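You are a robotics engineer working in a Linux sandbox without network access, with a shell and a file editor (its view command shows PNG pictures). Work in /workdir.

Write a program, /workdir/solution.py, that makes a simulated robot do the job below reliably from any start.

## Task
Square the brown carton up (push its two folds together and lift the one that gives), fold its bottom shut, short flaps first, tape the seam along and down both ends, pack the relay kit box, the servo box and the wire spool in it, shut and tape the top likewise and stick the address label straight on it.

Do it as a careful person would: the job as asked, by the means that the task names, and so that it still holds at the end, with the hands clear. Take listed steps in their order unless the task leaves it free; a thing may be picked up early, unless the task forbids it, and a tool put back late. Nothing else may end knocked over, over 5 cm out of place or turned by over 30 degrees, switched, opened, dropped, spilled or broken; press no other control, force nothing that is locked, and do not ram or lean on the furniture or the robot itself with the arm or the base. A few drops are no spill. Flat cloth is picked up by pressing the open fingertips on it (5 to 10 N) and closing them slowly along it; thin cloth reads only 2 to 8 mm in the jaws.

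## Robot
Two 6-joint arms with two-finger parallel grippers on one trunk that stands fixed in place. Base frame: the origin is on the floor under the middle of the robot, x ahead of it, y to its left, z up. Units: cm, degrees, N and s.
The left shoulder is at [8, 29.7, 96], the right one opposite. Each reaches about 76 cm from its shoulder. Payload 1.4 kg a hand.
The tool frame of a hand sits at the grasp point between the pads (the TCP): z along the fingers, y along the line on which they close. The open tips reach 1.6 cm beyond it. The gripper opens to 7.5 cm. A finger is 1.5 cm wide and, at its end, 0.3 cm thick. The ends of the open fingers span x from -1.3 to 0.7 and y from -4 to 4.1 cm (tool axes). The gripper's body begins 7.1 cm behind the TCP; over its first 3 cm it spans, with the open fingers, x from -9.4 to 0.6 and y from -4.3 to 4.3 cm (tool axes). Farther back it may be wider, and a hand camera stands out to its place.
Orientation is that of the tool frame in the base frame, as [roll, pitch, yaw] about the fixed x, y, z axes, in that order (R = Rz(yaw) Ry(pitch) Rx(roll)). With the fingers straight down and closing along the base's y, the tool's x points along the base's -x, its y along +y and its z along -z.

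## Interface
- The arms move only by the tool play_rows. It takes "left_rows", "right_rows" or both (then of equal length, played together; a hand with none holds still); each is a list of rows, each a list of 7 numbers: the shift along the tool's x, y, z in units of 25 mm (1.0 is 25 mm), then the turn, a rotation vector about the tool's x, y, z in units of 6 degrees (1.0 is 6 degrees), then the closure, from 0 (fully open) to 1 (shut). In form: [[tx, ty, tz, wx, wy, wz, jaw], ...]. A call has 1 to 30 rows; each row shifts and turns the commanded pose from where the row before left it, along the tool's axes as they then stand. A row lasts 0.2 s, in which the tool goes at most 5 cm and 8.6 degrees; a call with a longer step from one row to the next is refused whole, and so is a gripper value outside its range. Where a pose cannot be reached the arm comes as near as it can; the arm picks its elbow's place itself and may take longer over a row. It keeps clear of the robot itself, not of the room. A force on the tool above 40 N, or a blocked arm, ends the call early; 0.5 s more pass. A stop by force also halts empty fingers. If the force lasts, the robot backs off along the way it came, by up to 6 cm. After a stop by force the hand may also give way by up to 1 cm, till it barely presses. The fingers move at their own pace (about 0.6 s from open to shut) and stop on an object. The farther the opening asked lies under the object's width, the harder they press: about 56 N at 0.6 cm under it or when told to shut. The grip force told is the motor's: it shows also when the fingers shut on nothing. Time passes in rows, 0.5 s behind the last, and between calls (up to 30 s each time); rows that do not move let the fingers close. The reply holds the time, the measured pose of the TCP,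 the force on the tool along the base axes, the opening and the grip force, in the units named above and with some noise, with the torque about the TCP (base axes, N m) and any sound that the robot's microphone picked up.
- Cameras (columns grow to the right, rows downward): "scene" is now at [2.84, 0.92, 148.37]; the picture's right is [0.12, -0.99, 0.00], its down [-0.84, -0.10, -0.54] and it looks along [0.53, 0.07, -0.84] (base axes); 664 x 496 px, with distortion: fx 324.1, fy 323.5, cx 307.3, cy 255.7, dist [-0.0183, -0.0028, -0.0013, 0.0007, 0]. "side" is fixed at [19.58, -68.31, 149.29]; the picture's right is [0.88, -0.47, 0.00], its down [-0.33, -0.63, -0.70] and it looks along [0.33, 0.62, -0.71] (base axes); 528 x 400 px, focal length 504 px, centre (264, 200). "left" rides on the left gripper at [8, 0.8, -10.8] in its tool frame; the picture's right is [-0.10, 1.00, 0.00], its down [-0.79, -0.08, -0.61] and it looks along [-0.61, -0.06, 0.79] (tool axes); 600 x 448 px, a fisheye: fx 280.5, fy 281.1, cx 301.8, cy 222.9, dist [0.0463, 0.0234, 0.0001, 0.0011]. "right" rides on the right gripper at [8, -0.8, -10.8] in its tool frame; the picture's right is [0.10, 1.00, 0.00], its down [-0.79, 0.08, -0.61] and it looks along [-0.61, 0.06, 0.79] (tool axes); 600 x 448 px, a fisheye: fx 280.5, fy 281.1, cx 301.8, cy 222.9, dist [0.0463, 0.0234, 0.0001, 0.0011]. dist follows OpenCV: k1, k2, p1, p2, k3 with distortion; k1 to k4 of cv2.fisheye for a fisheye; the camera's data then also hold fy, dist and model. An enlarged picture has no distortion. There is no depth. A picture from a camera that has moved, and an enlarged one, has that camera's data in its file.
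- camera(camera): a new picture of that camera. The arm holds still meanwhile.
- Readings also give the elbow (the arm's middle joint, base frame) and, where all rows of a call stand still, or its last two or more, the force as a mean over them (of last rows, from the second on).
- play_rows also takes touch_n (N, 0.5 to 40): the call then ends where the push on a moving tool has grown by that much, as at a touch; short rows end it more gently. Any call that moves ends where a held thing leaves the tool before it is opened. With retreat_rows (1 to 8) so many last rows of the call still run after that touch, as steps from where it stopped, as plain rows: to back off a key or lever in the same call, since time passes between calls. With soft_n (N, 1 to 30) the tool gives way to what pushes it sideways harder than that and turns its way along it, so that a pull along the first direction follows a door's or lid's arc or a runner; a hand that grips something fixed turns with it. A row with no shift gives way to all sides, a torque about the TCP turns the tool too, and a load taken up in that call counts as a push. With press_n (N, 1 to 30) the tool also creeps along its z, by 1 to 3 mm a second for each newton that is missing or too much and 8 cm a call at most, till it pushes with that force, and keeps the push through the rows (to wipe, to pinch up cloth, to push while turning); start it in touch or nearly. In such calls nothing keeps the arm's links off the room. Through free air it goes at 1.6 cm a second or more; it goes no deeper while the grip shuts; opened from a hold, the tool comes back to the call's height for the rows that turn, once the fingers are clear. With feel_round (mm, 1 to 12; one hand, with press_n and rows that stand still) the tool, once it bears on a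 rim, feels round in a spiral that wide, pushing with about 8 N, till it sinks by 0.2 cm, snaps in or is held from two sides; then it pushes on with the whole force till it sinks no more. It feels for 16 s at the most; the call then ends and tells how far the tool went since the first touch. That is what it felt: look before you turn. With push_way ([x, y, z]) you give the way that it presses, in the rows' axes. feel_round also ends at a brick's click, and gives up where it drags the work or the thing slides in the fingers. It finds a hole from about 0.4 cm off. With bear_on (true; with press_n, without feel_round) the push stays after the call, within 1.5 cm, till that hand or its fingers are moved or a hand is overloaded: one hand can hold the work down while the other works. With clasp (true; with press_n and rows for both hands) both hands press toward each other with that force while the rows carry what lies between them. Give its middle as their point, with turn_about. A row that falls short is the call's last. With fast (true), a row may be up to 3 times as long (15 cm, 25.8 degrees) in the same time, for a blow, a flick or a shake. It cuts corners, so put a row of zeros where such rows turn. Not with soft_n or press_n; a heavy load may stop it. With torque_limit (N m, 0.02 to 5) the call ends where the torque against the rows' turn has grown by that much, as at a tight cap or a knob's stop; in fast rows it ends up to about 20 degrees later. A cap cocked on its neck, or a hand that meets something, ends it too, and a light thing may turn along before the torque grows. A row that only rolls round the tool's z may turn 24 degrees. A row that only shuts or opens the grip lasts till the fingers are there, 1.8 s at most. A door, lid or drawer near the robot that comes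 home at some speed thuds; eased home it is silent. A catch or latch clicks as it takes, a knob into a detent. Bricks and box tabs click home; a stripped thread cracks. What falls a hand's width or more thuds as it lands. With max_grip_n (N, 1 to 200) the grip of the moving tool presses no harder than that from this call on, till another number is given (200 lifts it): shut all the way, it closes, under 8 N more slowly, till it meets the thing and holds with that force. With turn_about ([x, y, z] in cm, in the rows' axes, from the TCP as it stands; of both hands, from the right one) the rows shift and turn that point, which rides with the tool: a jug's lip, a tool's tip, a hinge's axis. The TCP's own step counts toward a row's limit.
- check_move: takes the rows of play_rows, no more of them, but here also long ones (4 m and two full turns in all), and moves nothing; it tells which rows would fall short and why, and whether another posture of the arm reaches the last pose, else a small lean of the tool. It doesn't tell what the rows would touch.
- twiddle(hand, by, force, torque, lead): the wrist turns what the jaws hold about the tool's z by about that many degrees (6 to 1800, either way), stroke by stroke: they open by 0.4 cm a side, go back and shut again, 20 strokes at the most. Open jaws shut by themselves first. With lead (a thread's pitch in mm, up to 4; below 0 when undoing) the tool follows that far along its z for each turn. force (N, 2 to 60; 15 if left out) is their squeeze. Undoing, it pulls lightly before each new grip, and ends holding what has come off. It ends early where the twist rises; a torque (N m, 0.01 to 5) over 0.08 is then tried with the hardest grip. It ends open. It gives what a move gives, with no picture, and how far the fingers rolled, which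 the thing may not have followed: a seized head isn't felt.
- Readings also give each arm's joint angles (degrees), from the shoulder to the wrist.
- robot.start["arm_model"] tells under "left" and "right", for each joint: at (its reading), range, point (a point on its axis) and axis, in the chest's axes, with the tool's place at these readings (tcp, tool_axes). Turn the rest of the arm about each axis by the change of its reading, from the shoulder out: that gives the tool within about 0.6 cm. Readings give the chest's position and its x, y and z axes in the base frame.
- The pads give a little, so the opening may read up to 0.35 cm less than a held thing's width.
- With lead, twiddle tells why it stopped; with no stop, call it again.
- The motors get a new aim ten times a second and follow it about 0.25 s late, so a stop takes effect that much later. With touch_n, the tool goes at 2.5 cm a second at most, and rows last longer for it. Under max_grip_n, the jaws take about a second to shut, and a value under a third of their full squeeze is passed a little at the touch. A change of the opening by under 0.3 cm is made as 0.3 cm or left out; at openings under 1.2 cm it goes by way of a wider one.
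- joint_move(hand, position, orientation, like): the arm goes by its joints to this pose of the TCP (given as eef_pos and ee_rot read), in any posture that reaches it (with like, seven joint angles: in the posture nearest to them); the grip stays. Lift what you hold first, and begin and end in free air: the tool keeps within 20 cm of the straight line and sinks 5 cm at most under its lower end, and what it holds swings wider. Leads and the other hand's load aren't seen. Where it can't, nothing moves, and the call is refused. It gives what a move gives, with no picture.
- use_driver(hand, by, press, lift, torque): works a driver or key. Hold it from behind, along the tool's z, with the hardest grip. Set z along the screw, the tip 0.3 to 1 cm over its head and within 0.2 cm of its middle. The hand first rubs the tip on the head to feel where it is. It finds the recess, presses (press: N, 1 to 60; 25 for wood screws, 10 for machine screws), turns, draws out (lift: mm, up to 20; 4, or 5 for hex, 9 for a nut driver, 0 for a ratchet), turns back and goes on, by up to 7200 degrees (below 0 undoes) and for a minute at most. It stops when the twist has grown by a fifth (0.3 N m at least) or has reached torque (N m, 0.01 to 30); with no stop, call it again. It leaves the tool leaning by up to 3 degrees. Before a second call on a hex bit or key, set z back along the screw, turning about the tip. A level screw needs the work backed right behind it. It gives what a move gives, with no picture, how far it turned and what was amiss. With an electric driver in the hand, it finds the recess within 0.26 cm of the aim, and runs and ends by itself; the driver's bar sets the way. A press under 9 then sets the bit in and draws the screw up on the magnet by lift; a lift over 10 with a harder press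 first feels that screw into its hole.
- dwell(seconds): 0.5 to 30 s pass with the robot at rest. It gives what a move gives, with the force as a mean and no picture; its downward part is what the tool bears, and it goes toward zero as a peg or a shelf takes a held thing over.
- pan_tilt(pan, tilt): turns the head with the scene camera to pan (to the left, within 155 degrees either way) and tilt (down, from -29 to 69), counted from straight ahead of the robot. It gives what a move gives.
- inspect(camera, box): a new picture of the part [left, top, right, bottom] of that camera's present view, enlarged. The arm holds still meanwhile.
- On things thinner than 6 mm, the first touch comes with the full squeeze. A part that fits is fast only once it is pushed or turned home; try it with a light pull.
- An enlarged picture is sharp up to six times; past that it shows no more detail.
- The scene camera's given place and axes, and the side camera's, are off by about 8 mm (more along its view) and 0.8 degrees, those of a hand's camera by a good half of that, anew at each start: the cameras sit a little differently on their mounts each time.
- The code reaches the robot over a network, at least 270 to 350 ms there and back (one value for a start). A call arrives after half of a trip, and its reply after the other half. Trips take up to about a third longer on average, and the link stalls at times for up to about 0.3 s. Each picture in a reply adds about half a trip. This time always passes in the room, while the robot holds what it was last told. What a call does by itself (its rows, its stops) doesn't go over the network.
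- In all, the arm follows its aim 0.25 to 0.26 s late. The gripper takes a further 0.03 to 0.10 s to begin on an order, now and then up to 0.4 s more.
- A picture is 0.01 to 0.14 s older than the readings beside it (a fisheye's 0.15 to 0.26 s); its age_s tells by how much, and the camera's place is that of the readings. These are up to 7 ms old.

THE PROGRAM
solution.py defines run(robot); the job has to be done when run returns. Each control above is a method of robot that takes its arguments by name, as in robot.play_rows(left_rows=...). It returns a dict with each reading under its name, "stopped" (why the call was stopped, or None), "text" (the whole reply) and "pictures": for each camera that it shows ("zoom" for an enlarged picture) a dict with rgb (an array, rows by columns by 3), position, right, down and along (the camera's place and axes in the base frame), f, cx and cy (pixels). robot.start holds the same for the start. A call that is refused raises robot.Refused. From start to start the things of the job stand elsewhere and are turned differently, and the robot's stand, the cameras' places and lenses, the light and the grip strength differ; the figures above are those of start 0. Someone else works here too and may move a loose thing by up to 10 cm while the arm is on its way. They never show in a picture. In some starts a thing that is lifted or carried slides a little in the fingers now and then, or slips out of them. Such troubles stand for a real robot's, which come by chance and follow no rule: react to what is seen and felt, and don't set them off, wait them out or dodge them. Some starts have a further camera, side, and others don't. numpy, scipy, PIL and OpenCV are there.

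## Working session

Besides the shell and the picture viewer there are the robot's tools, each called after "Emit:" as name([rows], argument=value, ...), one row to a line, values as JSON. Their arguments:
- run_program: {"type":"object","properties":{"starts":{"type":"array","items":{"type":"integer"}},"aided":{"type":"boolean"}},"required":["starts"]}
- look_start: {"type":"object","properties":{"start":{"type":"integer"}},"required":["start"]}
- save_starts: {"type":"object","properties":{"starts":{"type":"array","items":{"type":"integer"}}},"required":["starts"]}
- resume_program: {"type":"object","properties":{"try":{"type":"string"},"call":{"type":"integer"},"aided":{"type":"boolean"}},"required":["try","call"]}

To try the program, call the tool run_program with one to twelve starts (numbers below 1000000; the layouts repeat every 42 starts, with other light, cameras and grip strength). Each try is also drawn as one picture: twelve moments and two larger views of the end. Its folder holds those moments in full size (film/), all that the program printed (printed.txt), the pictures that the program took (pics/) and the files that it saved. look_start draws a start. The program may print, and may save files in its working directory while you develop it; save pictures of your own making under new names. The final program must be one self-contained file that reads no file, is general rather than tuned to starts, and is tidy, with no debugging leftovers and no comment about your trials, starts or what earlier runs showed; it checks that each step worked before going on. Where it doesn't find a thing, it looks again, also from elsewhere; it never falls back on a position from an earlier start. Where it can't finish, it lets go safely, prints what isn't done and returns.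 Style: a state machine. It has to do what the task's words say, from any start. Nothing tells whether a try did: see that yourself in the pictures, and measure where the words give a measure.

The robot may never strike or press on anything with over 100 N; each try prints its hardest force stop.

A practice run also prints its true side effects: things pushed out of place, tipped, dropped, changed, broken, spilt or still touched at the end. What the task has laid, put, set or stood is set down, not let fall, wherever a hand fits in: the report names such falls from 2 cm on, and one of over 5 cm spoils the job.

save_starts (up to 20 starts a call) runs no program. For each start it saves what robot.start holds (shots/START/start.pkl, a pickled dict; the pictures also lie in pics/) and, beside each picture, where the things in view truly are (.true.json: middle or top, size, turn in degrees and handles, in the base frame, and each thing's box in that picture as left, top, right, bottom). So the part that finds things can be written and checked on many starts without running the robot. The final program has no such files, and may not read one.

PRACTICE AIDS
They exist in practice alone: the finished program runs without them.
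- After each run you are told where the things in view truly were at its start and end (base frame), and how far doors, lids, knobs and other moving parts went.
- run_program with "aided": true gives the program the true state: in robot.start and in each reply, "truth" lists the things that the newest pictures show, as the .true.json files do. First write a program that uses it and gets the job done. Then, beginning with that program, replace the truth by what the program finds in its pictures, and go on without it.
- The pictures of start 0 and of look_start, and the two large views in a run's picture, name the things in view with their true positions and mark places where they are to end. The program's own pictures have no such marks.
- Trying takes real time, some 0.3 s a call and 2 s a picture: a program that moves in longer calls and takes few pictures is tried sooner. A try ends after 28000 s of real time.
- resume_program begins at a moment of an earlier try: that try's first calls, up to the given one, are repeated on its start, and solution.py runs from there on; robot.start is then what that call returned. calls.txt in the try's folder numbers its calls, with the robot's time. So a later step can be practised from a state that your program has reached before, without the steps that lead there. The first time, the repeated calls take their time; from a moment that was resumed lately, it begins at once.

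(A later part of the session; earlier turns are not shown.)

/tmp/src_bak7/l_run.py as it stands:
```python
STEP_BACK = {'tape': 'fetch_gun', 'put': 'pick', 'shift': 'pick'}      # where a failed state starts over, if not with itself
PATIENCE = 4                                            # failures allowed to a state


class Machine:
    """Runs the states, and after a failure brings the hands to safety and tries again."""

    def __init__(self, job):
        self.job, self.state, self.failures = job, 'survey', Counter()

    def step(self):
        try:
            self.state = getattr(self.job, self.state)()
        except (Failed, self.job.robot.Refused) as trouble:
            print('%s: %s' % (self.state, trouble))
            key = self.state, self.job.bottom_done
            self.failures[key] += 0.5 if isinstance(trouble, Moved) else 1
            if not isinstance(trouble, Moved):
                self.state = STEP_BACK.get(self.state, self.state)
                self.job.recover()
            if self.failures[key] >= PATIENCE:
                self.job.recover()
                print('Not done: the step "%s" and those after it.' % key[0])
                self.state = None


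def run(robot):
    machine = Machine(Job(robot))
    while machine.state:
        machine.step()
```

```bash
cd /workdir && cat src/k_job.py
```

```text
# ---------------------------------------------------------------- the job

SQUARING_PLACE, FLAP_PLACE, TAPING_PLACE = vec(44, -12, -90), vec(39, -4, -90), vec(42, -15, -49)
TIPPING_PLACE, PACKING_PLACE = vec(44, -10, -90), {LEFT: vec(38, -1, -130), RIGHT: vec(38, -2, -50)}


class Job(Worker):
    """The state machine: each state does one step, checks it and names the next state."""

    def __init__(self, robot):
        super().__init__(robot)
        self.bottom_done, self.packer, self.label_roll = False, LEFT, None

    def survey(self):
        self.raise_arms()
        shots = self.eyes.calibrate()
        found = {}
        for name, finder in {'carton': find_flat, **FINDERS}.items():
            found[name] = next((place for place in map(finder, shots) if place is not None), None)
            if found[name] is None:
                raise Failed('the %s is not to be seen' % name)
        self.carton = Carton(found.pop('carton'), 90, 2)
        self.room.places.update(found)
        shot = max(shots, key=lambda shot: shot.axes[2] @ unit(self.carton.centre - shot.origin))
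        known = shot.outline(self.room.boxes()[1:] + [self.carton.hull(), PLATE], 1.2)
        self.room.edge = edge = find_edge(shot, self.carton.centre, known)
        left = rz(edge[2])[:2, 1]
        wall = max([place[:2] @ left + 12 for place in found.values()] + [vec(x, 43) @ left for x in (-15, 15)])
        self.room.places['wall'] = np.r_[edge[:2] + wall * left, edge[2]]
        leaflet = find_leaflet(shot, edge, known)
        if leaflet is not None:
            self.room.places['leaflet'] = leaflet
        self.packer = LEFT if np.mean([found[name][1] for name in ITEMS]) > 0 else RIGHT
        self.look()
        return 'square_up'

    # -- squaring up

    def square_up(self):
        if self.carton.corner > 30:
            return 'stand_up'
        plan = plan_squaring(self.room, self.carton) if abs(wrap(self.carton.place[2] + 90)) < 70 else None
        if not plan or plan.score < 0.3:
            goal, there = first_good(stations(self.room, self.carton, SQUARING_PLACE), lambda c: plan_squaring(self.room, c))
            if there and (not plan or there.score > plan.score + 0.3):
                self.drag(goal)
                return 'square_up'
        if not plan:
            raise Failed('there is no room to square the carton up')
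        self.lift_fold(plan)
        self.raise_arms()
        self.look()
        if self.carton.corner < 30:
            raise Failed('the carton stayed flat')
        return 'stand_up'

    def lift_fold(self, plan):
        arms, flat = self.arms, self.carton
        along, R = flat.R[:, 0], {hand: plan.poses[hand][0][1] for hand in HANDS}
        tips = {hand: plan.poses[hand][0][0] + R[hand] @ TIP for hand in HANDS}
        arms.travel({hand: tip_at(tips[hand] + 5 * Z, R[hand]) for hand in HANDS}, 1)
        self.still_there()
        arms.follow([{hand: tip_at(tips[hand] + 1.8 * Z, R[hand]) for hand in HANDS}], step=1.2)
        for hand in HANDS:
            arms.shift(hand, -3.3 * Z, step=0.3, touch_n=10)
            tips[hand][2] = arms.point(hand)[2]
        table, hover = tips[RIGHT][2], 0.55
        for inward in (0, 1, 2, 3, 3.7):
            arms.play({RIGHT: between(arms.aim[RIGHT], tip_at(tips[RIGHT] - inward * along + hover * Z, R[RIGHT]), 2)})
            hover += 0.6 * (table + 0.3 - arms.point(RIGHT)[2])
        tips = {LEFT: arms.point(LEFT), RIGHT: vec(*arms.point(RIGHT)[:2], table + hover)}

        def push(force, tip):
            goals = {LEFT: pressing(LEFT, tip_at(tips[LEFT], R[LEFT]), 0.7 * force * along - 3 * Z),
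                     RIGHT: pressing(RIGHT, tip_at(tip, R[RIGHT]), -force * along)}
            return {hand: between(arms.aim[hand], goal, max(4, steps_between(arms.aim[hand], goal, 1.5, 4))) for hand, goal in goals.items()}

        arms.play(push(6, tips[RIGHT]))
        span, fold = (arms.point(RIGHT) - arms.point(LEFT)) @ along, tips[RIGHT] + 0.8 * Z
        for force in (6, 12, 17, 22, 27, 32):
            moved = arms.play(push(force, fold))
            if not moved or (arms.point(RIGHT) - arms.point(LEFT)) @ along < span - 3:
                break
        fold[2] -= 0.8
        for angle, force in ((6, 14), (15, 10), (30, 7), (45, 6), (60, 5), (75, 4), (90, 3), (100, 2), (107, 2)):
            arms.play(push(force, fold_arc(flat, fold, [angle])[0]))
        arms.wait(6)
        arms.line(RIGHT, *[tip_at(tip + 0.6 * along, R[RIGHT]) for tip in fold_arc(flat, fold, (90, 75, 60, 45))], step=1.5)
        arms.follow([{LEFT: tip_at(tips[LEFT] + 2.5 * (Z - 0.7 * along), R[LEFT]),
                      RIGHT: tip_at(fold_arc(flat, fold, [45])[0] + 2 * along + 5 * Z, R[RIGHT])}], step=1.5)
        self.carton = flat.but(corner=60, place=flat.place - np.r_[along[:2] * (1 + WIDTH / 2 * (1 - cos(60))), 0])

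    def drag(self, goal):
        """Slides the flat carton toward a goal, by at most 45 degrees."""
        flat, arms = self.carton, self.arms
        angle = wrap(goal.place[2] - flat.place[2])
        goal = goal.but(place=vec(*goal.place[:2], flat.place[2] + angle))
        goal = flat.toward(goal, 1 / np.ceil(abs(angle) / 45 + 0.01))
        plan = plan_drag(self.room, flat, goal)
        if not plan:
            raise Failed('the flat carton cannot be slid')
        above = lambda k, z: {hand: (poses[k][0] + z * Z, poses[k][1]) for hand, poses in plan.poses.items()}
        arms.travel(above(0, 4), 1)
        self.still_there()
        arms.follow([above(0, 0.5)], step=1)
        arms.follow([{hand: pressing(hand, pose, -7 * Z) for hand, pose in above(k, 0).items()} for k in range(4)], step=0.8)
        arms.follow([above(3, 0.5), above(3, 4)], step=1)
        self.raise_arms()
        self.look(goal, flat)

    def stand_up(self):
        """Tips the lying carton so that its working end is on top."""
        if self.carton.tilt:
            tube = self.carton
            ideal = vec(*FLAP_PLACE[:2], tube.place[2] / 2 - 45)
            _, plan = first_good(stations(self.room, tube.but(tilt=0), ideal, 60), lambda c: plan_carry(self.room, tube, c), 1.2)
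            if not plan:
                raise Failed('there is no room to stand the carton up')
            self.by_flaps(plan)
        if self.carton.tilt:
            raise Failed('the carton did not stand up')
        return 'pick' if self.bottom_done else 'true_up'

    def true_up(self):
        """Bends the corner creases past square until the tube stays square."""
        for seconds in (4, 15, 30):
            off = self.carton.corner - 90
            if abs(off) < 5:
                break
            corner = WIDEST_CORNER + 3 if off < 0 else 60 - off / 2
            plan = self.bring(FLAP_PLACE, lambda c: plan_shear(self.room, c, corner), 0.3, 60)
            self.by_flaps(plan, 6, seconds)
        if abs(self.carton.corner - 90) > 9:
            raise Failed('the carton will not stay square')
        return 'fold_short'

    # -- folding and taping

    def fold_short(self):
        """Folds both short flaps in and pinches them against their walls till they set."""
        for _ in range(2):
            if self.carton.flaps[SHORT].min() > 85 or self.carton.flaps[LONG].max() > 30:
                return 'fold_long'
            plan = self.bring(FLAP_PLACE, lambda c: plan_short(self.room, c), 0.7)
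            self.approach(plan, 1 - PINCH_OPEN / 7.5)
            self.play(plan, range(1, 5), step=1.2)
            self.arms.grip(HANDS, 1 - PINCH_SHUT / 7.5)
            self.arms.wait(30)
            self.arms.grip(HANDS, 1 - PINCH_OPEN / 7.5)
            self.play(plan, [5], step=1.5)
            self.carton = self.carton.folded(SHORT, 90)
            self.raise_arms()
            self.look()
        if self.carton.flaps[SHORT].min() < 75:
            raise Failed('a short flap springs back too far')
        return 'fold_long'

    def fold_long(self):
        """Folds one long flap down and holds it till it sets, while the other hand backs the carton."""
        if self.carton.flaps[LONG].min() > 44:
            return 'fetch_gun'
        self.bring(TAPING_PLACE, lambda c: weakest(plan_tape(self.room, c), lambda: plan_long(self.room, c)))
        walls, arms = facing_walls(self.carton, LONG), self.arms
        hand = RIGHT if self.carton.flaps[walls[RIGHT]] <= 44 else LEFT
        poses = plan_long(self.room, self.carton).poses
        arc, backing = poses[hand][:6], poses[OTHER[hand]][6]
        off = backing[0] + 2 * self.carton.outward(walls[OTHER[hand]]), backing[1]
        arms.travel({hand: arc[0], OTHER[hand]: off}, 1)
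        self.still_there()
        arms.line(OTHER[hand], backing, step=0.7)
        force = vec(0, 4, 0)
        for angle in (*range(0, 91, 10), 90):
            axes = self.carton.folded([walls[hand]], angle).axes[4 + walls[hand]] * vec(1, -1, 1)
            tip = flap_arc(self.carton, walls[hand], [angle], LONG_RADIUS)[0]
            arms.line(hand, pressing(hand, tip_at(tip, arc[0][1]), axes @ force), step=0.6)
            force = np.clip(force + 3.5 * (tip - arms.point(hand)) @ axes, (-5, 2, -3), (5, 20, 6))
        arms.wait(25)
        arms.line(OTHER[hand], off, step=0.7)
        arms.line(hand, *arc[:0:-1], step=1.2)
        self.raise_arms()
        self.look(self.carton.folded([walls[hand]], 52))
        if self.carton.flaps[walls[hand]] <= 44:
            raise Failed('a long flap springs back too far')
        return 'fold_long'

    def fetch_gun(self):
        self.find('gun')
        self.bring(TAPING_PLACE, lambda c: plan_tape(self.room, c), 0.3)
        for _ in range(3):
            plan = plan_gun_grasp(self.room, self.carton, self.room.places['gun'], WORK_GRIP)
            if plan and plan.score > 0.6:
                self.take_gun(WORK_GRIP)
                self.arms.line(RIGHT, laden(plan.poses[RIGHT][2], WORK_GRIP), step=1.5)
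                return 'tape'
            parking = plan_gun_parking(self.room, self.carton)
            if parking is not None:
                self.move_gun(parking)
        raise Failed('the gun cannot be taken in hand')

    def tape(self):
        """The left hand holds the flaps down while the gun runs up the far end, along the seam and down the near end."""
        arms, plan = self.arms, plan_tape(self.room, self.carton)
        if not plan:
            raise Failed('there is no room to tape the carton')
        shut, left = self.carton.folded(WALLS, 90), plan.poses[LEFT]
        stroke = Stroke(arms, self.eyes, shut)
        arms.travel({RIGHT: stroke.command(*GUN_COURSE[0])})
        self.check_hold(RIGHT)
        stroke.go(*GUN_COURSE[0])
        stroke.sight()
        arms.travel({LEFT: left[0]}, 0)
        self.still_there()
        arms.line(LEFT, left[1], step=0.6)
        arms.line(LEFT, left[2], pressing(LEFT, left[2], -18 * Z), step=0.4, jaw=0.35, jaws_over=(0, 0.5))
        if arms.point(LEFT)[2] > shut.on_top(0, 0)[2] + 2:
            raise Failed('the long flaps do not close')
        level = stroke.up_far_end()
        arms.line(LEFT, left[2], left[1], step=0.6)
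        arms.line(LEFT, left[3], step=1, jaw=1)
        arms.line(LEFT, pressing(LEFT, left[4], -15 * Z), step=0.5)
        finished = stroke.down_near_end(level)
        arms.line(LEFT, left[4], left[3], step=0.6)
        self.raise_arms(LEFT)
        self.set_down(RIGHT)
        self.raise_arms()
        if taped_share(self.look(shut), self.carton) < 0.9 or not finished:
            self.carton = self.carton.folded(LONG, 60)
            raise Failed('the tape is not laid all along')
        return 'return_gun' if self.bottom_done else 'turn_over'

    def turn_over(self):
        """Lays the carton on its side, open end toward the robot."""
        if self.carton.tilt == 0:
            self.by_clasp(self.bring(TIPPING_PLACE, lambda c: abs(c.place[2] + 90) < 25 and plan_clasp(self.room, c, c.but(tilt=-90)), 0.7))
        if self.carton.tilt != -90:
            raise Failed('the carton did not tip over')
        self.carton, self.bottom_done = self.carton.other_end(), True
        return 'stand_up'

    # -- packing

    def unpacked(self):
        return next((name for name in ITEMS if name not in self.carton.contents), None)

    def take_item(self, name, plan, grip):
        (hand, poses), = plan.poses.items()
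        self.take_up(hand, name, grip, poses, grip_width(name, grip))
        self.arms.line(hand, poses[2], step=1.5)
        return hand

    def pick(self):
        name, hand = self.unpacked(), self.packer
        if name is None:
            return 'fold_short'
        self.find(name)
        if not packing_picks(self.room, None, name, hand):
            return 'shift'
        self.carton = self.carton.facing(PACKING_PLACE[hand][2])
        if slots_for(self.carton, name)[0, 1] < 0:
            return 'turn_round'
        plan = self.bring(PACKING_PLACE[hand], lambda c: plan_item(self.room, c, name, hand), 0.3)
        self.take_item(name, plan, plan.goal)
        return 'put'

    def turn_round(self):
        """Turns the carton so that the next slot comes to the side away from the packing arm, where the hand has room."""
        ideals = [PACKING_PLACE[self.packer] + angle * Z for angle in (180, -180, 140, -140, 110, -110)]
        goals = [goal for ideal in ideals for goal in stations(self.room, self.carton, ideal, 0)[:4]]
        _, plan = first_good(goals, lambda goal: plan_carry(self.room, self.carton, goal))
        if not plan:
            raise Failed('there is no room to turn the carton round')
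        self.by_flaps(plan)
        return 'pick'

    def shift(self):
        """Sets a thing that lies badly for packing down in a better spot."""
        name = self.unpacked()
        plan = self.bring(PACKING_PLACE[self.packer], lambda c: plan_shift(self.room, c, name, self.packer), 0.1)
        grip, spot = plan.goal
        self.set_down(self.take_item(name, plan, grip), spot)
        self.raise_arms()
        return 'pick'

    def put(self):
        (hand, (name, grip, _)), = self.held.items()
        plan = plan_put(self.room, self.carton, name, hand, grip)
        if not plan:
            raise Failed('there is no room for the %s in the carton' % name)
        self.approach(plan, None)
        self.check_hold(hand)
        self.eyes.from_hand(hand)
        self.play(plan, range(1, 5), step=1)
        self.play(plan, [5], step=0.6)
        self.eyes.from_hand(hand)
        self.let_go(hand, self.arms.opening(hand) + LET_GO)
        self.play(plan, range(4, -1, -1), step=1.2)
        return 'check_in'

    def check_in(self):
        """Looks into the carton for the thing that was handled last."""
        name = self.unpacked()
        self.raise_arms()
        seen = find_inside(self.look(), self.carton, name)
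        if seen is not None:
            slot = min(slots_for(self.carton, name), key=lambda slot: np.linalg.norm(slot - seen))
            self.carton = self.carton.but(contents={**self.carton.contents, name: slot if np.linalg.norm(slot - seen) < 3.5 else seen})
        return 'pick'

    # -- finishing

    def return_gun(self):
        self.find('gun')
        for _ in range(3):
            place = self.room.places['gun']
            if np.linalg.norm(placed(ROLL, place) - placed(ROLL, self.gun_home)) < 2 and abs(wrap(place[2] - self.gun_home[2])) < 10:
                return 'peel'
            self.move_gun(self.gun_home)
        raise Failed('the gun is not back in its place')

    def peel(self):
        self.find('label')
        plan, arms = self.bring(TAPING_PLACE, lambda c: plan_label(self.room, c), 0.4), self.arms
        arms.travel({LEFT: plan.poses[LEFT][0]}, 0.35)
        self.eyes.from_hand(LEFT)
        self.play(plan, (1, 2), step=0.5)
        self.eyes.from_hand(LEFT)
        arms.grip([LEFT], 1)
        self.play(plan, (3, 4, 5), step=0.5)
        self.eyes.from_hand(LEFT)
        self.label_roll, arms.load[LEFT] = plan.goal, LABEL_BALLS * vec(1, np.sign(plan.poses[LEFT][0][1][2, 1]), 1, 1)
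        return 'stick'

    def stick(self):
        arms, plan = self.arms, plan_stick(self.room, self.carton, self.label_roll)
        if not plan:
            raise Failed('there is no room to stick the label on')
        left, right = plan.poses[LEFT], plan.poses[RIGHT]
        arms.travel({LEFT: left[0]})
        self.still_there()
        self.eyes.close_up(arms.point(LEFT), 12)
        self.eyes.from_hand(LEFT)
        arms.line(LEFT, *left[1:5], step=0.5)
        self.eyes.close_up(arms.point(LEFT), 12)
        arms.load[LEFT] = ()
        arms.travel({RIGHT: right[4]}, 1)
        arms.line(RIGHT, right[5], pressing(RIGHT, right[5], -6 * Z), step=0.5)
        arms.line(LEFT, left[5], step=0.15, jaw=0.84, jaws_over=(0, 1))
        arms.line(LEFT, *left[6:], step=0.5)
        self.eyes.from_hand(LEFT)
        arms.line(RIGHT, right[5], right[4], step=0.7)
        self.raise_arms(LEFT)
        for x in (0, -4):
            spot = right[5][0] + (x - PINNING[5][0]) * self.carton.R[:, 0], right[5][1]
            arms.line(RIGHT, (spot[0] + 3 * Z, spot[1]), step=1.5)
            arms.line(RIGHT, spot, pressing(RIGHT, spot, -6 * Z), spot, (spot[0] + 3 * Z, spot[1]), step=0.5)
        return 'check_label'

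    def check_label(self):
        self.raise_arms()
        label = find_stuck_label(self.look(), self.carton)
        if label is None:
            raise Failed('the label is not to be seen on the carton')
        print('Done.' if abs(label[2]) < 10 else 'Not done: the label is %.0f degrees askew.' % abs(label[2]))
        return None
```

```bash
cd /workdir && cat src/j_worker.py src/l_run.py src/i_eyes.py
```

```text
# ---------------------------------------------------------------- what all steps share

RAISED = vec(0, -10, 60, 35, 90, 0)                     # joint angles that leave the table in view
FINDERS = {'gun': find_gun, 'label': find_label, **{name: lambda shot, name=name: find_item(shot, name) for name in ITEMS}}
Held = namedtuple('Held', 'name grip place')            # the place is where it can be set down


class Worker:
    """Looks at the carton and the things, moves the carton, and takes up and sets down things."""

    def __init__(self, robot):
        self.robot, self.room, self.carton, self.held = robot, Room(), None, {}
        self.gun_home, self.doubted = None, np.zeros(3)
        self.arms = Arms(robot, lambda: self.room.boxes() + (self.carton.panels() if self.carton else []))
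        self.eyes = Eyes(robot, self.arms)

    def raise_arms(self, *hands):
        goals = {hand: forward(hand, RAISED)[2:] for hand in hands or HANDS}
        far = {hand: goal for hand, goal in goals.items() if np.linalg.norm(goal[0] - self.arms.aim[hand][0]) > 3}
        if far:
            self.arms.travel(far)
        for hand in goals:
            self.arms.resettle(hand)

    def look(self, *guesses):
        """Finds how the carton stands, close to a guess if it can, else by a search of the table; returns the picture."""
        guesses = guesses or (self.carton,)
        for attempt in range(4):
            centre = guesses[0].centre
            fit = CartonFit(self.eyes.close_up(centre, 24), centre)
            seen = max((fit.best(guess, guess.loose_flaps()) for guess in guesses), key=fit.score)
            if fit.doubt(seen) < 0.2 and np.linalg.norm(seen.centre - centre) < 6:
                self.carton = seen
                return fit.shot
            self.raise_arms()
            pan = heading(centre) + (0, 25, -25, 0)[attempt]
            guesses = (seen,) if fit.doubt(seen) < 0.2 else find_carton(self.eyes.turn_head(pan, 57), self.carton) or guesses
        raise Failed('the carton is not to be made out')

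    def still_there(self):
        """Looks again when the hands have come near, as the carton may have been moved meanwhile."""
        before = self.carton
        fit = CartonFit(self.eyes.close_up(before.centre, 24), before.centre)
        seen = fit.best(before, rigid=True)
        if np.abs(seen.points - before.points)[WALLS].max() > 1.3 and fit.score(seen) > fit.score(before) + 15:
            self.carton = seen
            raise Moved('the carton has been moved')

    def find(self, name):
        """Looks for a thing where it was last seen, then all round."""
        self.raise_arms()
        rough = self.room.places.get(name)
        for pan in (None, 0, 40, -40, 70, -70):
            if pan is not None:
                rough = FINDERS[name](self.eyes.turn_head(pan, 57))
            if rough is not None:
                middle = placed(ROLL * 0.7 if name == 'gun' else 3 * Z, rough)
                place = FINDERS[name](self.eyes.close_up(middle, 19 if name == 'gun' else 14))
                if place is not None or pan is not None:
                    self.room.places[name] = rough if place is None else place
                    return
        last = self.room.places.get(name)
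        if last is None or not self.eyes.turn_head(heading(last), 57).hides(self.carton.hull(), placed(3 * Z, last)):
            raise Failed('the %s is not to be seen' % name)

    def close_look(self, hand, name):
        """How far a thing lies from where it is thought to be, as the hand above it sees it."""
        shot, place = self.eyes.from_hand(hand), self.room.places[name]
        seen = find_handle(shot, place) if name == 'gun' else find_item(shot, name)
        if seen is not None and np.linalg.norm(seen[:2] - place[:2]) < 2.5:
            return np.r_[seen[:2] - place[:2], 0]
        doubted, self.doubted = self.doubted, place
        if np.linalg.norm(doubted[:2] - place[:2]) > 1:
            raise Moved('the %s has been moved' % name)
        return np.zeros(3)

    # -- moving the carton

    def approach(self, plan, jaw):
        self.arms.travel({hand: poses[0] for hand, poses in plan.poses.items()}, jaw)
        self.still_there()

    def play(self, plan, steps, **options):
        return self.arms.follow([{hand: poses[k] for hand, poses in plan.poses.items()} for k in steps], **options)

    def by_flaps(self, plan, pause=None, seconds=0):
        """Takes hold of flaps, goes through the plan and lets go."""
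        hands, count, before = list(plan.poses), len(next(iter(plan.poses.values()))), self.carton
        self.approach(plan, 0.5 if before.tilt == 0 else 0.07)
        self.play(plan, [1], step=1.2)
        held = self.arms.grip(hands, 1) > 0.1
        if held:
            self.play(plan, range(2, pause or count - 1), step=1.5)
            if pause:
                self.arms.wait(seconds)
                self.play(plan, range(pause, count - 1), step=1.5)
            self.carton = plan.goal
        self.arms.grip(hands, 0.55)
        self.play(plan, [-1 if held else 0], step=1.5)
        self.raise_arms(*hands)
        self.look()
        if not held:
            raise Failed('the flap was missed')

    def by_clasp(self, plan):
        """Carries the carton between the fingertips."""
        self.approach(plan, 1)
        self.play(plan, [1], step=0.6)
        courses = [{hand: poses[k] for hand, poses in plan.poses.items()} for k in range(1, len(plan.poses[LEFT]) - 1)]
        force = 9 if self.carton.flaps[4:].min() > 80 or self.carton.flaps[:4].min() > 80 else 4
        self.arms.follow([{hand: pressing(hand, pose, force * unit(poses[OTHER[hand]][0] - pose[0])) for hand, pose in poses.items()}
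                          for poses in courses], step=1)
        self.carton = plan.goal
        self.play(plan, [-2, -1], step=0.6)
        self.raise_arms()
        self.look()

    def bring(self, ideal, plan, good=1.0, spread=30):
        """Takes the standing carton to a place where `plan` can be done, if it isn't at one, and returns that plan."""
        for attempt in range(4):
            self.carton = self.carton.facing(ideal[2])
            made = plan(self.carton)
            if attempt == 3 or made and made.score >= good:
                break
            _, way = first_good(stations(self.room, self.carton, ideal, spread),
                                lambda goal: weakest(plan_move(self.room, self.carton, goal), lambda: plan(goal)), good + 0.4)
            if not way and not made:
                halfway = self.carton.toward(self.carton.but(place=ideal), 0.5)
                _, way = first_good(stations(self.room, self.carton, halfway.place, 10), lambda goal: plan_move(self.room, self.carton, goal))
            if not way or made and made.score > way.score - 0.3:
                break
            (self.by_flaps if len(way.poses) == 1 else self.by_clasp)(way)
            good = min(good, way.score / 2)
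        if not made:
            raise Failed('there is no room to work on the carton')
        return made

    # -- taking up and setting down

    def take_up(self, hand, name, grip, poses, width):
        """Goes down through the first two poses and shuts the jaws on a thing of that width."""
        arms = self.arms
        arms.travel({hand: poses[0]}, 0.2 if name == 'gun' else 0)
        off = self.close_look(hand, name)
        arms.line(hand, *[(p + off, R) for p, R in poses[:2]], step=1)
        if abs(arms.grip([hand], 1) - width) > 0.7:
            arms.grip([hand], 0)
            arms.line(hand, poses[0], step=1.5)
            raise Failed('the %s was missed' % name)
        self.held[hand] = Held(name, grip, self.room.places.pop(name) + off)
        arms.load[hand] = in_tool(grip, GUN_BALLS + vec(0, 0, 0, 1.5) if name == 'gun' else item_balls(name))

    def let_go(self, hand, opening):
        self.arms.grip([hand], max(0, 1 - opening / 7.5))
        self.arms.load[hand] = ()
        return self.held.pop(hand)

    def check_hold(self, hand):
        if self.arms.opening(hand) < 1:
            raise Failed('the %s has slipped from the hand' % self.let_go(hand, 7.5).name)

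    def take_gun(self, grip):
        place = self.room.places['gun']
        grasp = gun_grasp(place, grip)
        self.take_up(RIGHT, 'gun', grip, [backed(grasp, 7), grasp], 2 * HANDLE[1])
        self.gun_home = place if self.gun_home is None else self.gun_home
        self.arms.line(RIGHT, laden(gun_grasp(self.held[RIGHT].place, grip, 3), grip), step=0.7)

    def lay_gun(self, place):
        """Lowers the gun from just above a place, until the table bears it, and lets go."""
        grip = self.held[RIGHT].grip
        self.arms.line(RIGHT, laden(gun_grasp(place, grip, 2.5), grip), step=1)
        self.check_hold(RIGHT)
        self.arms.line(RIGHT, laden(gun_grasp(place, grip), grip, 0.5), gun_grasp(place, grip, -0.2), step=0.4)
        self.let_go(RIGHT, 6)
        self.room.places['gun'] = place
        self.arms.line(RIGHT, backed(gun_grasp(place, grip), 7), step=1.5)

    def move_gun(self, goal):
        plan = plan_gun_move(self.room, self.carton, self.room.places['gun'], goal)
        if not plan:
            raise Failed('there is no room to move the gun')
        self.take_gun(plan.goal)
        self.arms.line(RIGHT, *[laden(pose, plan.goal) for pose in plan.poses[RIGHT][2:-2]], step=1.2)
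        self.lay_gun(goal)
        self.find('gun')

    def set_down(self, hand, place=None):
        """Sets down what a hand holds, at a place or else where it was taken from."""
        name, grip, home = self.held[hand]
        place = home if place is None else place
        if name == 'gun':
            self.arms.travel({RIGHT: laden(gun_grasp(place, grip, 7), grip)})
            self.lay_gun(place)
        else:
            plan = plan_pick(self.room, self.carton, name, hand, grip, place)
            if not plan:
                raise Failed('there is no room to set the %s down' % name)
            self.arms.travel({hand: plan.poses[hand][2]})
            self.check_hold(hand)
            self.arms.line(hand, plan.poses[hand][1], step=0.7)
            self.let_go(hand, 7.5)
            self.room.places[name] = place
            self.arms.line(hand, plan.poses[hand][0], step=1.5)

    def recover(self):
        """Lifts the hands off the work, sets down what they hold and looks at the carton."""
        for hand in HANDS:
            if self.arms.point(hand)[2] < TABLE + 24:
                self.arms.shift(hand, 8 * Z, step=1)
        for hand in list(self.held):
            self.check_hold(hand)
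            self.set_down(hand)
        self.raise_arms()
        if self.carton:
            self.look()


class Stroke:
    """Runs the gun's roller over the carton: x counts toward its far end and z from its top."""

    def __init__(self, arms, eyes, carton):
        self.arms, self.eyes, self.carton = arms, eyes, carton
        self.side, self.aside, self.heard = 0.0, 0.0, ''        # aside: how far the roller is beside its reading

    def roller(self):
        return self.arms.point(RIGHT, in_tool(WORK_GRIP, ROLLER))

    def sight(self):
        """Sees by how much the roller is off the seam beyond what the arm's readings tell."""
        off = find_roller(self.eyes.close_up(self.roller(), 14), self.roller(), self.arms.pose(RIGHT)[1] @ WORK_GRIP.R[2])
        if off is not None:
            self.side += self.aside - off @ self.carton.R[:, 1]
            self.aside = off @ self.carton.R[:, 1]

    def command(self, x, z, steepness, push=(0, 0)):
        pose = laden(gun_pose(self.carton, x, self.side, z, steepness), WORK_GRIP)
        return pressing(RIGHT, pose, self.carton.R @ vec(push[0], 0, push[1]), in_tool(WORK_GRIP, ROLLER))

    def go(self, x, z, steepness, push=(0, 0), step=0.5):
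        """Goes there, pushing along x and z with so many newtons, and returns the x and z that it got to."""
        if not self.arms.line(RIGHT, self.command(x, z, steepness, push), step=step):
            raise Failed('the gun is held up')
        self.heard += ''.join(re.findall('heard:.*', self.arms.reply['text']))
        x, y, z = (self.roller() - self.carton.on_top(0, 0)) @ self.carton.R
        self.side = np.clip(self.side - 0.35 * np.clip(y + self.aside, -1, 1), -3, 3)
        return x, z

    def up_far_end(self):
        for push in (7, 10):
            self.go(15, -TAPE_DOWN, FAR_WALL, step=1)
            self.go(14, -TAPE_DOWN, FAR_WALL)
            x, _ = self.go(12, -TAPE_DOWN, FAR_WALL, (-push, 0))
            wall, _ = self.go(x, -1, FAR_WALL, (-push, 0))
            if 'rip' in self.heard:
                break
        else:
            raise Failed('the tape does not stick')
        for height in np.arange(-0.6, 3, 0.4):
            x, z = self.go(wall, height, FAR_WALL, (min(1.5 * height - 3.5, -2.5), 0))
            if x < wall - 1.3:
                break
        _, z = self.go(min(x, wall - 2), z, FAR_WALL - 2, (0, -7))
        z = self.along([7], [86], z)
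        self.sight()
        return self.along((5, 3), (82, FIRST_STRETCH), z)

    def along(self, places, slopes, z):
        """Rolls along the top, each step pressing anew from the height that it has found."""
        for x, steepness in zip(places, slopes):
            _, z = self.go(x, z, steepness, (0, -8), 0.7)
        return z

    def down_near_end(self, z):
        level, edge = self.along(np.linspace(1, -7, 5), np.linspace(FIRST_STRETCH, NEAR_WALL, 6)[1:], z), -7
        for along in np.arange(-8, -16, -0.5):
            x, z = self.go(along, level, NEAR_WALL, (0, -8 if along > -10 else -7))
            edge = x if z > level - 0.25 else edge
            if z < level - 0.8:
                break
        for push in (7, 10):
            self.go(edge - 2.4, level - 2.6, NEAR_WALL)
            self.heard = ''
            wall, _ = self.go(edge - 1.6, level - 2.8, NEAR_WALL, (push, 0))
            self.go(wall, level - 1.7 - TAPE_DOWN, NEAR_WALL, (push, 0))
            if 'rip' in self.heard:
                break
        stuck = 'rip' in self.heard
        for steepness in (40, 48, CUTTING, CUTTING + 8):
            if 'snap' not in self.heard:
                self.go(wall, level - 1.7 - TAPE_DOWN, steepness, (5, 0))
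        for x, z, steepness in GUN_COURSE[-2:]:
            self.go(x, z, steepness, step=1)
        return stuck and 'snap' in self.heard


STEP_BACK = {'tape': 'fetch_gun', 'put': 'check_in', 'shift': 'pick', 'turn_round': 'pick', 'fold_long': 'fold_short'}
PATIENCE, MOST_VISITS = 4, 24                           # failures allowed to a state, and how often it may run at all


class Machine:
    """Runs the states. After a failure it brings the hands to safety and starts that state, or the one before, over."""

    def __init__(self, job):
        self.job, self.state, self.upset = job, 'survey', False
        self.failures, self.visits = Counter(), Counter()

    def step(self):
        key = self.state, self.job.bottom_done
        self.visits[key] += 1
        if self.failures[key] >= PATIENCE or self.visits[key] > MOST_VISITS:
            return self.give_up()
        try:
            if self.upset:
                self.job.recover()
                self.upset = False
            self.state = getattr(self.job, self.state)()
        except Moved as change:
            print('%s: %s' % (self.state, change))
        except Exception as trouble:
            print('%s: %s' % (self.state, trouble))
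            self.failures[key] += 1
            self.state, self.upset = STEP_BACK.get(self.state, self.state), True

    def give_up(self):
        print('Not done: the step "%s" and those after it.' % self.state)
        self.state = None
        for action in (self.job.recover, lambda: self.job.arms.grip(HANDS, 0)):
            try:
                action()
            except Exception as trouble:
                print('While letting go: %s' % trouble)


def run(robot):
    machine = Machine(Job(robot))
    while machine.state:
        machine.step()
class Eyes:
    """Takes pictures with the head camera and the hand cameras."""

    def __init__(self, robot, arms):
        self.robot, self.arms = robot, arms
        self.mount, self.grey, self.view = np.zeros(6), None, None

    def _shot(self, picture):
        balls = np.vstack([self.arms.balls(hand) for hand in HANDS])
        return Shot(picture, self.mount, self.grey, balls + vec(0, 0, 0, 0.8))

    def turn_head(self, pan, tilt):
        self.robot.pan_tilt(pan=float(pan), tilt=float(np.clip(tilt, 30, 68)))
        self.view = self._shot(self.robot.camera(camera='scene')['pictures']['scene'])
        self.grey = self.view.grey
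        return self.view

    def calibrate(self):
        """Looks round, finds how the camera sits on its mount and returns the pictures."""
        shots = [self.turn_head(pan, tilt) for pan, tilt in ((0, 57), (0, 36), (32, 62), (-32, 62))]
        self.mount = find_mount(shots, shots[0].free)
        return [shot.mounted(self.mount) for shot in shots]

    def close_up(self, point, radius):
        """An enlarged picture of what lies within the radius of a point."""
        way = unit(point - self.view.origin)
        if way @ self.view.axes[2] < cos(16):
            self.turn_head(heading(way), np.degrees(np.arcsin(-way[2])))
        middle, half = self.view.pixels(point), radius * self.view.scale(point) * vec(1.33, 1)
        box = np.clip([middle - half, middle + half], 0, (self.view.width, self.view.height))
        return self._shot(self.robot.inspect(camera='scene', box=[int(v) for v in box.ravel()])['pictures']['zoom'])

    def from_hand(self, hand):
        return Shot(self.robot.camera(camera=hand)['pictures'][hand])
```

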